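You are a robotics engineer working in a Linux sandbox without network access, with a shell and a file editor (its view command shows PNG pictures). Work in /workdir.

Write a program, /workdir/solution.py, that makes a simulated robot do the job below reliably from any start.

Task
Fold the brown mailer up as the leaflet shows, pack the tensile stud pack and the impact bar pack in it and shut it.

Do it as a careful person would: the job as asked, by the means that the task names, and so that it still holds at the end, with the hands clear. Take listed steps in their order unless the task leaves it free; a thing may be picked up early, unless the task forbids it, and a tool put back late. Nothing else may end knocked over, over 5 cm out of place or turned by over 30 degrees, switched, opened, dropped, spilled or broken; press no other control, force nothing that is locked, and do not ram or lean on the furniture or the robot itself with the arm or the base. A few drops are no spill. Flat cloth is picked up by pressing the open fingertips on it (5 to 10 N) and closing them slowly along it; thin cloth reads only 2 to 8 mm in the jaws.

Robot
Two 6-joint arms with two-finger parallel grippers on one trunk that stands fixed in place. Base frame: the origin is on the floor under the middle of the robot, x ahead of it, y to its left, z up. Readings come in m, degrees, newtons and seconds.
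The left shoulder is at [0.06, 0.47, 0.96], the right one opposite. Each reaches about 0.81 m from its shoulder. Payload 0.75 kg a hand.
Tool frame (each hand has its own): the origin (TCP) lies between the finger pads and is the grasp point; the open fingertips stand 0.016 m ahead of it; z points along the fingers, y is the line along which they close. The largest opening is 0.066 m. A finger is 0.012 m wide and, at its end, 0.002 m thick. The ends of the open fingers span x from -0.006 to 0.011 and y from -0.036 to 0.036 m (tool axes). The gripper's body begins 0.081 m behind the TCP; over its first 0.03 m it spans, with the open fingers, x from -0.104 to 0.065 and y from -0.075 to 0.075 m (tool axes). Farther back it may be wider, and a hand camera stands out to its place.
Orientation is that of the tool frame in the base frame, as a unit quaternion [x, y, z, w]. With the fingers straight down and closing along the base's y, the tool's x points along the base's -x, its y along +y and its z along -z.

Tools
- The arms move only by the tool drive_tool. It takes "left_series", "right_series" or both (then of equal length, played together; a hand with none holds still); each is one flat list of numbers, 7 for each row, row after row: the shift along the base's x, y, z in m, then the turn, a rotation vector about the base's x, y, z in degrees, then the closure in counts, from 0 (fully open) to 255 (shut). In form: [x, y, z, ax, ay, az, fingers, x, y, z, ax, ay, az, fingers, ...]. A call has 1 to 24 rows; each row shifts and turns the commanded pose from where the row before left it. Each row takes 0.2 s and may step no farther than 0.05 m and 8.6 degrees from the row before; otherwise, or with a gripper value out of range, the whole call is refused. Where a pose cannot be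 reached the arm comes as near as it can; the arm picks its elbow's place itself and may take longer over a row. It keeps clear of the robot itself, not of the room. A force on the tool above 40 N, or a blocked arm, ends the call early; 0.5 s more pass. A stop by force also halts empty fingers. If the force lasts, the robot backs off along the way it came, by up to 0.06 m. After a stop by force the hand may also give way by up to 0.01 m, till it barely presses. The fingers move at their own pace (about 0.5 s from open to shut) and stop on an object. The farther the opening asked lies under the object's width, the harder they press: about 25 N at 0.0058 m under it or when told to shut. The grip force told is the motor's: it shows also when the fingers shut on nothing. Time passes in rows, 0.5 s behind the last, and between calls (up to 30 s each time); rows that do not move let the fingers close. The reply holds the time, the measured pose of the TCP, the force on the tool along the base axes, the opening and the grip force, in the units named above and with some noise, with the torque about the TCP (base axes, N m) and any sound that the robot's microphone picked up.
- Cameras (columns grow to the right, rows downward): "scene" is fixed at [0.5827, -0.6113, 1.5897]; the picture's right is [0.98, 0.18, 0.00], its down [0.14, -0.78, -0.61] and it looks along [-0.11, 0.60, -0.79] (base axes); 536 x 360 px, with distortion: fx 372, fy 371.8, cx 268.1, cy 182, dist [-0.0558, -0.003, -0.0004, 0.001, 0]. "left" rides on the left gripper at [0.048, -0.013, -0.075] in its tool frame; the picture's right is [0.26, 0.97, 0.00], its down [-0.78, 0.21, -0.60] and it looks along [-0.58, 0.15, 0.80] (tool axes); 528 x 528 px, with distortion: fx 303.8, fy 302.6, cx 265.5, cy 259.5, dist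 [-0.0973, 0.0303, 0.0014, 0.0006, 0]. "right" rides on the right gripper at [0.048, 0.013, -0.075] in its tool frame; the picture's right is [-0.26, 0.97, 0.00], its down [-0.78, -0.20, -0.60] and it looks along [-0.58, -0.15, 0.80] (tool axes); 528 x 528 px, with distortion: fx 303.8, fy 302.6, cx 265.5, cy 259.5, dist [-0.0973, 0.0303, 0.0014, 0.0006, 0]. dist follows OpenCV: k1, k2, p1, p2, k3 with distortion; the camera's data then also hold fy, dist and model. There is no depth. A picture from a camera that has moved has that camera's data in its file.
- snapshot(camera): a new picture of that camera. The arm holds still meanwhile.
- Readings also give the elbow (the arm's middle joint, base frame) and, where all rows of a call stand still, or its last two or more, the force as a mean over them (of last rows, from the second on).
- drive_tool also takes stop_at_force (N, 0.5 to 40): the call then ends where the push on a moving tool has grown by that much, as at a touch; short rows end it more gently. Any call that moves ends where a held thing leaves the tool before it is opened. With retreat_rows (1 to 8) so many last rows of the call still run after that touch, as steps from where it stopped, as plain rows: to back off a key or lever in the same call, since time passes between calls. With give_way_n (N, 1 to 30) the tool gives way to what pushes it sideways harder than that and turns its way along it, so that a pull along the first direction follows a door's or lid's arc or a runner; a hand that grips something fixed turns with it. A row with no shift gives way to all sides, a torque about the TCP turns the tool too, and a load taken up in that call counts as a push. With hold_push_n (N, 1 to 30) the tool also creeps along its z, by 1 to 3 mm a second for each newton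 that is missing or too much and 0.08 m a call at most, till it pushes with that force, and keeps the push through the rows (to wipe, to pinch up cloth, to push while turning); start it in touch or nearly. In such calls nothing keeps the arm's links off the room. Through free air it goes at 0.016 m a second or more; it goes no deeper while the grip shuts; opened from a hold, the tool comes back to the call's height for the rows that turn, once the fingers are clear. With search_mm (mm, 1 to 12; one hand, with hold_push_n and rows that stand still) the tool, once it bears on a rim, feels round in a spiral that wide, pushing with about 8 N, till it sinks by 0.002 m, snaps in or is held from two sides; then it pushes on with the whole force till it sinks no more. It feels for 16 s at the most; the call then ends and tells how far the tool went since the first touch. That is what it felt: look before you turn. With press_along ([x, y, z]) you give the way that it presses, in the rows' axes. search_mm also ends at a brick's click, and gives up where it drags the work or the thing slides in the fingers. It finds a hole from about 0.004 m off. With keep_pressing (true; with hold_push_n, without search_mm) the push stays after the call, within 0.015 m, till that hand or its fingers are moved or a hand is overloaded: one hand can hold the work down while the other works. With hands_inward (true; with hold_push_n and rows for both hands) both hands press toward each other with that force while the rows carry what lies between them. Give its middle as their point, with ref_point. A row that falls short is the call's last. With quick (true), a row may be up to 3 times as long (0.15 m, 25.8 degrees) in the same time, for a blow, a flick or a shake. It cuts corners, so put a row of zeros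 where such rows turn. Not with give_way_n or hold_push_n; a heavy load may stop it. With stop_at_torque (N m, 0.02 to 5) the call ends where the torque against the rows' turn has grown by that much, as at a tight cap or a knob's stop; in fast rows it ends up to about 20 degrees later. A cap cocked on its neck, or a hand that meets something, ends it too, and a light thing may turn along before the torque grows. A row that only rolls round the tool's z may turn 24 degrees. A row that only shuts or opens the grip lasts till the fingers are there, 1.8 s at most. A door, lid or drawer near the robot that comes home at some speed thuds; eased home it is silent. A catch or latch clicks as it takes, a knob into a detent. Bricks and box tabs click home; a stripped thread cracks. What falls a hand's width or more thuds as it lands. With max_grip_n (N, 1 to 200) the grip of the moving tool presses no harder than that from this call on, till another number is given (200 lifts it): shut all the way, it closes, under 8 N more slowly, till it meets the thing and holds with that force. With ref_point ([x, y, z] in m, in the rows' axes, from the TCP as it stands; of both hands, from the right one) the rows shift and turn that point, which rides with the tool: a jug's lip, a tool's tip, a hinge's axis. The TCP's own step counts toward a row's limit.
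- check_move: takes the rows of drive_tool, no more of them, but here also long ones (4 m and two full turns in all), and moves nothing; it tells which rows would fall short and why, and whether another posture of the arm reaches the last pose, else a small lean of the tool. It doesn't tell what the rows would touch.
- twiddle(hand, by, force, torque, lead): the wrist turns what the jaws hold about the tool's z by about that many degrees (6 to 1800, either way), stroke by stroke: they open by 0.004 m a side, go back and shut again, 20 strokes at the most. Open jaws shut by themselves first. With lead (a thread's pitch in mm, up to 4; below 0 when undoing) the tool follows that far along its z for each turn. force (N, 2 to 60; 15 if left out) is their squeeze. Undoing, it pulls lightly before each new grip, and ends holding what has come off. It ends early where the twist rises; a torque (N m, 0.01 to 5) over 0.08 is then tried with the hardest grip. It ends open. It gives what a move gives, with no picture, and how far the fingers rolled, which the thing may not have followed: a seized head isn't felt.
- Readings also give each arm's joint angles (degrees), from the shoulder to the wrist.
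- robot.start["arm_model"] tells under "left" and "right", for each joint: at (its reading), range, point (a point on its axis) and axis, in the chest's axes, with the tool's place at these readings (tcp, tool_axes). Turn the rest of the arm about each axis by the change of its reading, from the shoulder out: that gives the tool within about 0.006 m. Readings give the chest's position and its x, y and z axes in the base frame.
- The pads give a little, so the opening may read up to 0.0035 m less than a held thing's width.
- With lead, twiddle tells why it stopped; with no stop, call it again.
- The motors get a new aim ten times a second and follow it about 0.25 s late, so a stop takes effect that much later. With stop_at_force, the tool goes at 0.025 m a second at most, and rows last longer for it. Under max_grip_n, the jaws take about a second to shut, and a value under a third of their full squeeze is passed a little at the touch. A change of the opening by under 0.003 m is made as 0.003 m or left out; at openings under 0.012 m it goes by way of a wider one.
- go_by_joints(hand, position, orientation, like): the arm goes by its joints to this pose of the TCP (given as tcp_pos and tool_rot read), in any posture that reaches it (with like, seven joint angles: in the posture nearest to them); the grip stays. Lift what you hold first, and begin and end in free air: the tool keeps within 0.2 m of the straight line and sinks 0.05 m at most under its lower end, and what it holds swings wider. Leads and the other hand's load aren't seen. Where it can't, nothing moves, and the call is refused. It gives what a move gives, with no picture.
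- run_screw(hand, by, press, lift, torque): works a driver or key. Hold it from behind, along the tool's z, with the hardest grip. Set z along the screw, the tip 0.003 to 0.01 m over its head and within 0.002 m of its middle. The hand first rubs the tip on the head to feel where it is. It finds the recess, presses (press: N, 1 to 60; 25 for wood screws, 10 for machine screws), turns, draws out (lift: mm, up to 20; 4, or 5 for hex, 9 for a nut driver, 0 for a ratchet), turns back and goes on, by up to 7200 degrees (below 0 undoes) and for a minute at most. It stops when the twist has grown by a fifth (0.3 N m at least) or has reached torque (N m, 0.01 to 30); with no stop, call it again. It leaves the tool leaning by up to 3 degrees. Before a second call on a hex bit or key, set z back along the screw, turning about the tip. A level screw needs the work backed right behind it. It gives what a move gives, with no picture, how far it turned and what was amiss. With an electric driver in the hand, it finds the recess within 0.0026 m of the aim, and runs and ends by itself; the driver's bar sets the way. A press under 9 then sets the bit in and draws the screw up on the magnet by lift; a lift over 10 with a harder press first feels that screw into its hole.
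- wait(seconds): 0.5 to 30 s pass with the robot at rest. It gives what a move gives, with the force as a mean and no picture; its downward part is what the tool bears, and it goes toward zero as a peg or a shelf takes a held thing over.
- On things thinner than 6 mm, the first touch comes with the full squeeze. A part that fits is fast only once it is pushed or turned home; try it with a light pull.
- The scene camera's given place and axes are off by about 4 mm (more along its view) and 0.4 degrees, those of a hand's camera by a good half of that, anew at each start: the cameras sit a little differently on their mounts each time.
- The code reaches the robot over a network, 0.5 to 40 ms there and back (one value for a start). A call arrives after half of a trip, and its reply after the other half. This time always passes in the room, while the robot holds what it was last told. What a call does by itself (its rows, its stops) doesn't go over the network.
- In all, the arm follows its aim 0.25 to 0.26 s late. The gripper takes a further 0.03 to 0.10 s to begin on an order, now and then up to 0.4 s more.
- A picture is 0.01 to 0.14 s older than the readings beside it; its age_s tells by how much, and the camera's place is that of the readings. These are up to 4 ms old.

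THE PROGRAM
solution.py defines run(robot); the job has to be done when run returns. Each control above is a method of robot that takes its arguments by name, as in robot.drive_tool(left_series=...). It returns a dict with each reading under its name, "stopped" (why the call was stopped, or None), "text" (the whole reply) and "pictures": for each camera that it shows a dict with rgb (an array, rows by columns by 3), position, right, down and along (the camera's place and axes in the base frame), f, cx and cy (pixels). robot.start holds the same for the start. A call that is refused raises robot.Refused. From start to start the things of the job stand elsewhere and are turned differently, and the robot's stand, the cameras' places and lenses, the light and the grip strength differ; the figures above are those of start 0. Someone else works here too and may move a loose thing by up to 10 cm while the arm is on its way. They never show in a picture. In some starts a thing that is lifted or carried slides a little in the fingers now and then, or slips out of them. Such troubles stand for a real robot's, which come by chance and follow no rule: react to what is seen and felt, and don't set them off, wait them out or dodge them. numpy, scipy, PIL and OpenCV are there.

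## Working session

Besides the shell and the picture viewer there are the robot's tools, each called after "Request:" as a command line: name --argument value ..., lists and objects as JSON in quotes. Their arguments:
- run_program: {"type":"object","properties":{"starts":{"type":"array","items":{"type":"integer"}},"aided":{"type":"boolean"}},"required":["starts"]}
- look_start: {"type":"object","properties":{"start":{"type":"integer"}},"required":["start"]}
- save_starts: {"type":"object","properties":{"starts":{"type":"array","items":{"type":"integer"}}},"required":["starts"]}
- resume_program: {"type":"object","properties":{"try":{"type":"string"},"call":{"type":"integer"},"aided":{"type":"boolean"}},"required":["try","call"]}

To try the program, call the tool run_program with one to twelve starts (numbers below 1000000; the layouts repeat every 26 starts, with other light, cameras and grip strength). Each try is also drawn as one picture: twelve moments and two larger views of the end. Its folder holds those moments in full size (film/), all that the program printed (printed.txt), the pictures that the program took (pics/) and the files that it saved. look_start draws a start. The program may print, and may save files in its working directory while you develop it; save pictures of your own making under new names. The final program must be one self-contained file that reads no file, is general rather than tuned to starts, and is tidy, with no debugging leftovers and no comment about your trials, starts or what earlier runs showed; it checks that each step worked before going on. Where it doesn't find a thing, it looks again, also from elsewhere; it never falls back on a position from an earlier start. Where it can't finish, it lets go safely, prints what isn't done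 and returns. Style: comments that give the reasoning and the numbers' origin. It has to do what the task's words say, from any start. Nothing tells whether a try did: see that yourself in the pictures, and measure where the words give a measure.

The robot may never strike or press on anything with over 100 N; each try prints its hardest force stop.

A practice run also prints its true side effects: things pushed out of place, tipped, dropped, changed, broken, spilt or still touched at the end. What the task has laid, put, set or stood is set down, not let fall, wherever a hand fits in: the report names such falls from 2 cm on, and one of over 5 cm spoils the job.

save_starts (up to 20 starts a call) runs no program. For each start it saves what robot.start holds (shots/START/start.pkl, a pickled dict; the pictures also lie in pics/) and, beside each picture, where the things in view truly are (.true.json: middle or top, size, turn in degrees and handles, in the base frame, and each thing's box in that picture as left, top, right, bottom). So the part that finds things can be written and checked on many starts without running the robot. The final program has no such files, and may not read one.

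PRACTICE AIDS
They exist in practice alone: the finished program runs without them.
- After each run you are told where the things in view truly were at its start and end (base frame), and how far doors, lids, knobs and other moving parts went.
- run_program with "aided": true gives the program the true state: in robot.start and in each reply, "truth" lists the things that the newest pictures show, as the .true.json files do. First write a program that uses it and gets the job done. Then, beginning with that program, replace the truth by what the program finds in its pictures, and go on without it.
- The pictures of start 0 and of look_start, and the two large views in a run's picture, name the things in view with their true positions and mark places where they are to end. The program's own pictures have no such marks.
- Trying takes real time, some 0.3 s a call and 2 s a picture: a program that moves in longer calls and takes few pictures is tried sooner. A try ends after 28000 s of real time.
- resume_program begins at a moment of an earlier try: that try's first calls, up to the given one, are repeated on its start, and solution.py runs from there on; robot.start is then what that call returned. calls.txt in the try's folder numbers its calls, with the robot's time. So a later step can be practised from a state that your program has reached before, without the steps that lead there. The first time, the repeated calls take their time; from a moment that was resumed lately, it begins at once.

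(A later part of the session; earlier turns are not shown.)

```bash
cd /workdir && cat dev/geo.py dev/bot.py
```

```text
import numpy as np, cv2, pickle, json
from scipy.spatial.transform import Rotation as Rot
from scipy.optimize import least_squares
np.set_printoptions(precision=2, suppress=True, linewidth=200)
EX,EY,EZ=np.eye(3)
def unit(v):
    v=np.asarray(v,float); return v/np.linalg.norm(v)
def rv(R): return np.degrees(Rot.from_matrix(R).as_rotvec())
def rot(v): return Rot.from_rotvec(np.radians(v)).as_matrix()
def pose(R=np.eye(3),p=(0,0,0)):
    T=np.eye(4); T[:3,:3]=R; T[:3,3]=p; return T
def inv(T): return pose(T[:3,:3].T,-T[:3,:3].T@T[:3,3])
def ap(T,P): return np.asarray(P,float)@T[:3,:3].T+T[:3,3]
def about(p,v):
    R=rot(v); p=np.asarray(p,float); return pose(R,p-R@p)
def frame(z,y):
    z=unit(z); y=np.asarray(y,float); y=unit(y-z*(y@z)); return np.column_stack([np.cross(y,z),y,z])
DOWN=frame([0,0,-1],[0,1,0])

THICK=2.8
def mirror(half): return half+[(-x,y) for x,y in half[::-1]]
def build_panels():
    P={}
    def add(n,parent,hp,d,poly): P[n]=dict(parent=parent,at=np.array([*hp,0.]),axis=np.cross([*d,0.],EZ),out=np.array([*d,0.]),poly=np.array(poly,float))
    add('base',None,(0,0),(1,0),mirror([(98.3,-61.5),(98.3,61.5)]))
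    add('front','base',(0,-61.5),(0,-1),mirror([(95.3,-61.5),(95.3,-120.4),(10.5,-120.4),(9.1,-115.2),(5.3,-111.3)])+[(0,-110)][:0])
    add('back','base',(0,61.5),(0,1),mirror([(95.3,61.5),(95.3,120.6)]))
    add('lid','back',(0,120.6),(0,1),mirror([(87.3,120.6),(87.3,240.1)]))
    add('tuck','lid',(0,240.1),(0,1),mirror([(82.5,240.1),(82.5,270.6),(80.8,279),(76.1,286.2),(68.9,290.9),(60.5,292.6)]))
    for s,k in((-1,'L'),(1,'R')):
        f=lambda poly,t=1:[(s*x,t*y) for x,y in poly]
        ear=[(94.9,64.3),(149,64.3),(152.5,68),(152.5,102.5),(128,116.5),(94.9,118.7)]
        add('fear'+k,'front',(s*94.9,-90),(s,0),f(ear,-1))
        add('bear'+k,'back',(s*94.9,90),(s,0),f(ear))
        add('outer'+k,'base',(s*98.3,0),(s,0),f([(98.3,-63),(157.4,-63),(157.4,63),(98.3,63)]))
        add('top'+k,'outer'+k,(s*157.4,0),(s,0),f([(157.4,-59.7),(164.1,-59.7),(164.1,59.7),(157.4,59.7)]))
        add('inner'+k,'top'+k,(s*164.1,0),(s,0),f([(164.1,-59.7),(221.7,-56.5),(221.7,56.5),(164.1,59.7)]))
        add('wing'+k,'lid',(s*87,180),(s,0),f([(87,123),(100,125),(110,131.5),(120,142.5),(130,157.5),(137.2,173),(137.2,215.8),(87,233.7)]))
    return P
PANELS=build_panels(); NAMES=list(PANELS); HINGES=NAMES[1:]
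SLOTS=[np.array([(s*89.6,t*19.6),(s*93.7,t*19.6),(s*93.7,t*44.8),(s*89.6,t*44.8)]) for s in(-1,1) for t in(-1,1)]
def panel_poses(B,ang):
    T={'base':B}
    for n in HINGES:
        p=PANELS[n]; T[n]=T[p['parent']]@about(p['at'],p['axis']*ang.get(n,0.))
    return T
class Cam:
    def __init__(s,pic):
        s.rgb=pic['rgb']; R=np.column_stack([pic['right'],pic['down'],pic['along']]); U,_,V=np.linalg.svd(R)
        s.T0=pose(U@V,np.array(pic['position'])*1000); s.T=s.T0.copy()
        s.K=np.array([[pic['f'],0,pic['cx']],[0,pic.get('fy',pic['f']),pic['cy']],[0,0,1.]]); s.dist=np.array(pic.get('dist',np.zeros(5)),float)
    def px(s,P):
        Q=ap(inv(s.T),P); z=np.maximum(Q[...,2],1e-3); x=Q[...,0]/z; y=Q[...,1]/z; r=x*x+y*y; k1,k2,p1,p2,k3=s.dist
        r=np.minimum(r,2.5); g=1+k1*r+k2*r*r+k3*r**3
        return np.stack([s.K[0,0]*(x*g+2*p1*x*y+p2*(r+2*x*x))+s.K[0,2],s.K[1,1]*(y*g+p1*(r+2*y*y)+2*p2*x*y)+s.K[1,2]],-1)
    def rays(s,uv):
        q=cv2.undistortPoints(np.asarray(uv,float).reshape(-1,1,2),s.K,s.dist).reshape(-1,2)
        return np.c_[q,np.ones(len(q))]@s.T[:3,:3].T
def flat_samples(step=5.):
    out=[]
    def free(m,n,me):
        q=m+n*1.2
        return not any(cv2.pointPolygonTest(p['poly'].astype(np.float32),tuple(q),True)>-3 for k,p in PANELS.items() if k!=me)
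    for name,p in PANELS.items():
        poly=p['poly']; sg=np.sign(cv2.contourArea(poly.astype(np.float32),True))
        for a,b in zip(poly,np.roll(poly,-1,0)):
            L=np.linalg.norm(b-a); t=(b-a)/L; n=sg*np.array([t[1],-t[0]]); k=max(1,int(L/step))
            for u in (np.arange(k)+.5)/k:
                m=a+u*(b-a)
                if free(m,n,name) and not(name[:5]=='inner' and abs(n[0])>.9 and 18<abs(m[1])<47): out.append((*m,*n))
    for poly in SLOTS:
        sg=-np.sign(cv2.contourArea(poly.astype(np.float32),True))
        for a,b in zip(poly,np.roll(poly,-1,0)):
            L=np.linalg.norm(b-a); t=(b-a)/L; n=sg*np.array([t[1],-t[0]]); k=max(1,int(L/step))
            for u in (np.arange(k)+.5)/k: out.append((*(a+u*(b-a)),*n))
    return np.array(out)
FLAT=flat_samples()
def samp(im,uv): return cv2.remap(im,uv[...,0].astype(np.float32),uv[...,1].astype(np.float32),cv2.INTER_LINEAR,borderMode=cv2.BORDER_REPLICATE)
def fit_flat(c,B,ranges=(40,30,20,12,8,5,3,3),dbg=None):
    im=cv2.GaussianBlur(c.rgb.astype(np.float32),(0,0),0.7); S=im.sum(2)
    red=(im[...,0]-0.5*im[...,1]-0.5*im[...,2]); card=red/(S/3+8)
    h,w=S.shape
    for rg in ranges:
        N=np.c_[FLAT[:,2:],0*FLAT[:,0]]@B[:3,:3].T; P=ap(B,np.c_[FLAT[:,:2],0*FLAT[:,0]])
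        side=np.einsum('ij,ij->i',c.T[:3,3]-P,N)>0
        P=P+np.where(side,-1,1)[:,None]*THICK/2*B[:3,2]
        u=c.px(P); t=c.px(P+np.cross(N,B[:3,2]))-u; t/=np.linalg.norm(t,axis=1)[:,None]; n=np.c_[t[:,1],-t[:,0]]
        n*=np.sign(np.einsum('ij,ij->i',c.px(P+N)-u,n))[:,None]
        o=np.arange(-rg-3,rg+3.01,.5); U=u[:,None]+o[None,:,None]*n[:,None]
        pc=samp(card,U); pr=samp(red if rg<6 else card,U); ps=samp(S,U)
        g=pr[:,:-2]-pr[:,2:]; ok=(pc[:,:-12]>0.17)&(pc[:,12:]<0.1)&(ps[:,12:]>0.28*ps[:,:-12])
        g=g[:,5:-5]*ok; k=g.argmax(1); i=np.arange(len(k)); kk=np.clip(k,1,g.shape[1]-2)
        gw=np.stack([g[i,kk-1],g[i,kk],g[i,kk+1]],1); d=o[6:-6][kk]+.5*np.clip((gw[:,0]-gw[:,2])/(2*(gw[:,0]-2*gw[:,1]+gw[:,2])-1e-9),-1,1)
        good=(g[i,k]>0)&(u>4).all(1)&(u[:,0]<w-5)&(u[:,1]<h-5)
        Pg,ng,tg=P[good],n[good],u[good]+d[good,None]*n[good]; T=c.T.copy()
        def res(x):
            c.T=pose(rot(x[3:])@T[:3,:3],T[:3,3]+x[:3])
            return np.r_[np.einsum('ij,ij->i',c.px(Pg)-tg,ng),(c.T[:3,3]-c.T0[:3,3])/10*rg/5,rv(c.T[:3,:3]@c.T0[:3,:3].T)/4*rg/5]
        r=least_squares(res,np.zeros(6),loss='cauchy',f_scale=max(.5,rg/6)); e=res(r.x)[:-6]
    if dbg is not None:
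        v=c.rgb[:,:,::-1].copy()
        for q in np.clip(c.px(P),-9,999): cv2.circle(v,(int(round(q[0])),int(round(q[1]))),0,(255,0,0),-1)
        for q,ee in zip(tg,e): cv2.circle(v,(int(round(q[0])),int(round(q[1]))),1,(0,255,0) if abs(ee)<1 else (0,0,255),-1)
        dbg.append(v)
    return (abs(e)<1).sum(),np.median(abs(e)),(P[good],ng,tg,e,good)
class Chain:
    def __init__(s,m,chest=(0,0,960.)):
        j=[0,1,3,4,5,6]; s.at=np.array(m['at'])[j]; s.lim=np.array(m['range'])[j]
        s.pt=np.array(m['point'])[j]*1000+chest; s.ax=np.array([unit(m['axis'][k]) for k in j])
        U,_,V=np.linalg.svd(np.array(m['tool_axes']).T); s.T0=pose(U@V,np.array(m['tcp'])*1000+chest)
    def fk(s,q,full=False):
        T=np.eye(4); pts=[]; axs=[]
        for p,a,d in zip(s.pt,s.ax,q-s.at):
            pts.append(ap(T,p)); axs.append(T[:3,:3]@a); T=T@about(p,a*d)
        return (T@s.T0,np.array(pts),np.array(axs)) if full else T@s.T0
    def jac(s,q):
        T,p,a=s.fk(q,True); return T,np.vstack([np.cross(a,T[:3,3]-p).T*np.pi/180,a.T])
    def ik(s,T,q):
        q=np.array(q,float)
        for _ in range(60):
            A,J=s.jac(q); e=np.r_[(T-A)[:3,3],rv(T[:3,:3]@A[:3,:3].T)]
            if abs(e).max()<1e-3: break
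            d=np.linalg.solve(J.T@J+1e-4*np.eye(6),J.T@e); q+=d/max(1,abs(d).max()/15)
        return q,abs(e).max()
    def grav(s,q):
        T,p,a=s.fk(q,True); u=unit(p[2]-p[1])
        L=[(p[1]+226*u-24*np.cross(a[1],u),.8,1),(p[2]+(p[4]-p[2])*.49,1.11,2),(ap(T,[0,0,-106]),1.12,5)]
        return sum(np.einsum('ij,ij->i',np.cross(c-p,-EZ*9.81e-3*m),a)*(np.arange(6)<=last) for c,m,last in L)
HANDS=('left','right'); JI=[0,1,3,4,5,6]
SHORT={'front wall':'front','back wall':'back','lid':'lid','tuck flap':'tuck'}
for s_,k_ in(('left','L'),('right','R')):
    SHORT.update({s_+' front ear':'fear'+k_,s_+' back ear':'bear'+k_,s_+' outer wall':'outer'+k_,s_+' wall top':'top'+k_,s_+' inner wall':'inner'+k_,s_+' lid wing':'wing'+k_})
TIP=np.array([4.5,0,16.]); DELTA=np.array([.2,.85,.55,.25,.15,.4])
KP=np.array([1.45,4.6,4.3,.5,1.25,.2])
SH={'left':np.array([60,470,960.]),'right':np.array([60,-470,960.])}
LOGF=open('log.txt','w')
def log(*a): print(*a,file=LOGF,flush=True)
def interp(A,B,u): return pose(rot(rv(B[:3,:3]@A[:3,:3].T)*u)@A[:3,:3],A[:3,3]+u*(B-A)[:3,3])
def at(p,z,y,tip=TIP):
    R=frame(z,y); return pose(R,np.asarray(p,float)-R@tip)
def dirn(az,el):
    a,e=np.radians([az,el]); return np.array([np.cos(a)*np.cos(e),np.sin(a)*np.cos(e),-np.sin(e)])
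def cnt(w): return float(np.clip(255*(1-w/66),0,255))
def hor(az): return dirn(az,0)
SAG=np.array([0,.118,.132,.36,.36,0]); F0=np.array([.305,.219,.391,.111,.096,.324]); F1=np.array([0,.4,.11,.3,.26,0])
class Stop(Exception): pass
class Arm:
    pt=TIP
    def __init__(s,h,st):
        s.h=h; s.ch=Chain(st['arm_model'][h]); s.off=np.zeros(6); s.s=np.zeros(6); s.read(st)
        s.cmd=s.Tr.copy(); s.qd=s.q.copy(); s.qc=s.q.copy(); s.g=0; s.HE=inv(s.Tr)@Cam(st['pictures'][h]).T0; s.he=np.eye(4)
        s.x=np.c_[np.zeros(6),np.ones(6)]; s.P=np.tile(np.diag([.2**2,.15**2]),(6,1,1)); s.f=np.zeros(3); s.qh=s.q.copy(); s.run=np.zeros(6); s.way=0.; s.fr=F0
    def read(s,r):
        h=s.h; s.Tr=pose(Rot.from_quat(r[h+'_tool_rot']).as_matrix(),np.array(r[h+'_tcp_pos'])*1000)
        q=np.array(r[h+'_joint angles'])[JI]; A,J=s.ch.jac(q); W=np.array([10,10,10,15,15,15.])
        e=np.r_[(s.Tr-A)[:3,3],rv(s.Tr[:3,:3]@A[:3,:3].T)]*W; J=J*W[:,None]
        s.q=q+np.linalg.solve(J.T@J+900*np.eye(6),J.T@e); s.F=np.array(r[h+'_contact_force']); s.w=r[h+'_grip_width']*1000
    @property
    def T(s): return s.ch.fk(s.q+s.off)
    @property
    def goal(s): return s.ch.fk(s.qd+s.off)
    @property
    def force(s):
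        T,p,a=s.ch.fk(s.q+s.off,True); J=np.cross(a,ap(T,s.pt)-p)/1000; W=1/(KP*np.array([.15,.5,.4,.3,.25,.3]))
        return s.f+np.linalg.lstsq(J*W[:,None],KP*(s.qd-s.q)*W,rcond=None)[0]
    def row(s,T):
        q,e=s.ch.ik(T,s.qd+s.off); q=q-s.off
        if e>.5 or (q<s.ch.lim[:,0]+1).any() or (q>s.ch.lim[:,1]-1).any(): raise RuntimeError(f'{s.h} unreachable {T[:3,3]} {q} {e}')
        return s.rowq(q)
    def rowq(s,q):
        d=q-s.qh; mv=abs(d)>[.03,.03,.04,.1,.1,.2]; sg=np.where(mv,np.sign(d),s.s)
        s.run=np.where(sg==s.s,s.run,0)+abs(d)*mv; s.s=sg; s.qh=np.where(mv,q,s.qh); s.way+=abs(q-s.qd)[:5].max(); s.qd=q; return s.send()
    def send(s):
        T,p,a=s.ch.fk(s.qd+s.off,True); push=np.einsum('ij,j->i',np.cross(a,ap(T,s.pt)-p),s.f)/1000/KP
        sag=-SAG*s.ch.grav(s.qd+s.off); s.fr=s.s*(F0+F1*abs(sag+push*SAG*KP))
        s.qc=s.qd+sag+s.x[:,0]+s.fr*s.x[:,1]+push; C=s.ch.fk(s.qc); r=[*((C-s.cmd)[:3,3]/1000),*rv(C[:3,:3]@s.cmd[:3,:3].T),s.g]; s.cmd=C; return r
    def learn(s):
        A,G=s.T,s.goal; e=np.linalg.norm(ap(A,TIP)-ap(G,TIP)); er=np.linalg.norm(rv(A[:3,:3]@G[:3,:3].T))
        if e>4 or er>1.8: log('resync',s.h,round(e,1),round(er,1)); s.cmd=s.ch.fk(s.qc+s.q-s.qd); s.qh=s.q.copy(); s.run*=0; return
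        s.P[:,0,0]+=min(s.way,60)*.0005+.0002; s.way=0.
        for j in np.where(s.run>.3)[0]:
            H=np.array([1,s.fr[j]]); K=s.P[j]@H/(H@s.P[j]@H+[.09,.1,.15,.2,.17,.22][j]**2); s.x[j]+=K*np.clip(s.qd[j]-s.q[j],-.8,.8); s.P[j]-=np.outer(K,H@s.P[j])
        s.qh=s.q.copy(); s.run*=0
class Bot:
    holder=None
    def __init__(s,robot,state=None):
        s.r=robot; s.truth={}; s.ang={}; s.shots=[]; s.hist=[]; s.errs=[]; s.n=0; s.states={}
        if state: s.A,s.n,s.truth,s.ang,s.B0,s.holder=(*state,None)[:6]
        else: s.A={h:Arm(h,robot.start) for h in HANDS}
        s.L,s.R=s.A['left'],s.A['right']; s.take(robot.start,0)
    def take(s,r,n=1):
        s.n+=n
        if 'left_tcp_pos' in r:
            for a in s.A.values(): a.read(r)
        s.fresh=[]
        for t in r.get('truth',[]):
            s.truth[t['name']]=t; k=SHORT.get(t['name'][13:])
            if k: s.ang[k]=t['now']; s.fresh.append(k)
        odd=[l for l in r['text'].split('\n') if not any(k in l for k in('stops so far','time:','_tcp_pos','_tool_rot','_contact_force','_mean force','_ft_torque','_grip_','_joint angles','_elbow','joints allow','chest ','taken'))]
        if odd and n: log('  ODD',s.n,odd)
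        return r
    def mark(s,name):
        s.states[name]=pickle.dumps(([dict(vars(a),ch=vars(a.ch)) for a in s.A.values()],s.n,s.truth,s.ang,s.B0,s.holder)); pickle.dump(s.states,open('states.pkl','wb')); log('MARK',name,'call',s.n)
    @staticmethod
    def restore(robot,run,name):
        D,*rest=pickle.loads(pickle.load(open(f'/workdir/runs/{run}/states.pkl','rb'))[name]); A={}
        for d in D:
            a=Arm.__new__(Arm); vars(a).update(d); a.ch=Chain.__new__(Chain); vars(a.ch).update(d['ch']); A[a.h]=a
        return Bot(robot,(A,*rest))
    def B(s):
        m=s.truth['brown mailer']; c=np.array(m['centre'])*1000+[0,0,.4]; return pose(rot([0,0,m['yaw']]),c)
    def snap(s,c):
        r=s.take(s.r.snapshot(camera=c)); cam=Cam(r['pictures'][c])
        if c in s.A: a=s.A[c]; cam.q=a.q.copy(); cam.T=a.T@a.he@a.HE
        return cam
    def drive(s,rows,**kw):
        A=np.array(list(rows.values()),float); k=np.maximum(np.linalg.norm(A[...,:3],axis=2)/.049,np.linalg.norm(A[...,3:6],axis=2)/8.5).max(0).astype(int)+1
        A[...,:6]/=k[:,None]; rows=dict(zip(rows,np.repeat(A,k,1))); n=k.sum()
        for i in range(0,n,24):
            r=s.take(s.r.drive_tool(**{h+'_series':[float(x) for row in rr[i:i+24] for x in row] for h,rr in rows.items()},**kw))
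            if 'out of reach' in r['text']: raise Stop()
            if r['stopped']:
                log('STOP',s.n,r['stopped']); print('STOP',r['stopped'][:90])
                for a in s.A.values(): a.cmd=a.Tr.copy(); a.qd=a.q.copy(); a.qh=a.q.copy(); a.f=np.zeros(3); a.run*=0
                raise Stop()
        for h in rows: a=s.A[h]; s.hist.append((s.n,h,a.qc.copy(),a.qd.copy(),a.q.copy(),a.s.copy()))
        return r
    def go(s,left=None,right=None,v=150.,w=30.,hold=0,g={},free=True,**kw):
        P={h:[t if isinstance(t,tuple) else (t,None,None) for t in (T if isinstance(T,list) else [T])] for h,T in(('left',left),('right',right)) if T is not None}
        m=max(len(p) for p in P.values()); P={h:p+[p[-1]]*(m-len(p)) for h,p in P.items()}; rows={h:[] for h in P}
        for h in P: s.A[h].g=g.get(h,s.A[h].g)
        for k in range(m):
            S={h:s.A[h].goal for h in P}
            n=max(1,*[int(np.ceil(max(np.linalg.norm(ap(P[h][k][0],TIP)-ap(S[h],TIP))/v,np.linalg.norm(rv(P[h][k][0][:3,:3]@S[h][:3,:3].T))/w)*5-1e-6)) for h in P])
            for h in P:
                a=s.A[h]; T,f,wd=P[h][k]; f0,g0=a.f,a.g; E=pose(p=a.pt)
                for u in (np.arange(n)+1)/n:
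                    if f is not None: a.f=f0+u*(s.B0[:3,:3]@np.array(f,float)-f0)
                    if wd is not None: a.g=g0+u*(cnt(wd)-g0)
                    rows[h].append(a.row(interp(S[h]@E,T@E,u)@inv(E)))
                    if s.holder and s.holder[0] not in P:
                        o=s.A[s.holder[0]]; o.f=-EZ*s.holder[1]-.7*a.f*[1,1,0]; rows.setdefault(o.h,[]).append(o.send())
        for h in rows: rows[h]+=[[0]*6+[s.A[h].g]]*hold
        r=s.drive(rows,**kw)
        if free:
            for h in P: a=s.A[h]; s.errs.append(ap(a.T,TIP)-ap(a.goal,TIP)); a.learn()
        return r
    def settle(s,*hands,tol=1.2,n=3):
        for _ in range(n):
            H=[h for h in hands if np.linalg.norm(ap(s.A[h].T,TIP)-ap(s.A[h].goal,TIP))>tol]
            if not H: break
            s.drive({h:[s.A[h].rowq(s.A[h].qd)] for h in H})
            for h in H: a=s.A[h]; a.run+=.3*(a.run>0); a.learn()
    def sync(s,h):
        a=s.A[h]; T=pose(p=[0,0,10])@a.Tr; s.take(s.r.go_by_joints(hand=h,position=[float(x) for x in T[:3,3]/1000],orientation=[float(x) for x in Rot.from_matrix(T[:3,:3]).as_quat()]))
        a.cmd=T; a.qd=a.q.copy(); a.qh=a.q.copy()
    def press(s,h,f,n=3):
        a=s.A[h]; f0=a.f; rows=[]
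        for k in range(n): a.f=f0+(s.B0[:3,:3]@np.array(f,float)-f0)*(k+1)/n; rows.append(a.send())
        return s.drive({h:rows})
    def grip(s,h,g,n=3,**kw):
        s.A[h].g=g; return s.drive({h:[[0]*6+[g]]*n},**kw)
    def tip(s,h,tip=None): return ap(inv(s.B0)@s.A[h].T,s.A[h].pt if tip is None else tip)
    def say(s,tag,*names,hands=HANDS):
        m=s.truth['brown mailer']; d=ap(inv(s.B0),np.array(m['centre'])*1000)
        log(s.n,tag,*[f'{h[0]} tip {s.tip(h).round(1)} err {(s.tip(h)-ap(inv(s.B0)@s.A[h].goal,s.A[h].pt)).round(1)} P {(s.B0[:3,:3].T@s.A[h].force).round(1)}' for h in hands],'box',d.round(0),m['yaw'],m['tilt'],*[f"{n}={s.ang.get(n)}{'' if n in s.fresh else '?'}" for n in names])
    def calibrate(s,h,views):
        a=s.A[h]; B=s.B0; D=[]
        for T in views:
            s.go(**{h:T},hold=3); c=s.snap(h); n,e,(P,ng,tg,ee,_)=fit_flat(c,B); k=abs(ee)<1.2
            log('cal',h,n,round(e,2),a.q.round(0))
            if n>60 and e<.45: D.append((c,P[k],ng[k],tg[k]))
            def res(x):
                o=[]
                for c,P,n,t in D:
                    c.T=a.ch.fk(c.q+x[:6])@pose(rot(x[9:12]),x[6:9])@a.HE; o.append(np.einsum('ij,ij->i',c.px(P)-t,n))
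                return np.r_[np.concatenate(o)/3,x[:6]/[1,1,1,3,3,3],x[6:9]/1.5,x[9:12]/.2]
            if D:
                r=least_squares(res,np.zeros(12)); a.off=r.x[:6]; a.he=pose(rot(r.x[9:]),r.x[6:9]); log('  ',r.x,'rms',(3*r.fun[:-12].std()).round(2))
def calib_views(b,h):
    B=b.B0; out=[]
    for pb,tilt,lean,roll in ([((20,10,200),0,0,0),((40,0,130),-10,20,40),((20,-30,130),15,-20,-30),((-20,40,110),25,5,-70)] if h=='left' else [((0,-30,200),10,0,0),((0,-70,130),30,20,50),((30,-60,130),30,-20,-50),((0,-30,130),35,5,80)]):
        p=ap(B,pb); d=unit((p-SH[h])*[1,1,0]); side=np.cross(EZ,d)
        for t in range(tilt,70,5):
            T=pose(rot(-side*t+d*lean)@frame(-EZ,side)@rot([0,0,roll]),p); q,e=b.A[h].ch.ik(T,[50,30,70,0,60,0])
            if e<.1 and q[2]>40: break
        out.append(T)
    return out
PARK={'left':pose(DOWN,[330,300,1020]),'right':pose(DOWN,[330,-300,1020])}
def begin(robot):
    b=Bot(robot); b.B0=b.B(); b.sync('left'); b.sync('right'); b.go(**PARK)
    for h in HANDS: b.calibrate(h,calib_views(b,h)); b.go(**{h:PARK[h]})
    b.snap('scene'); b.mark('cal'); return b
```

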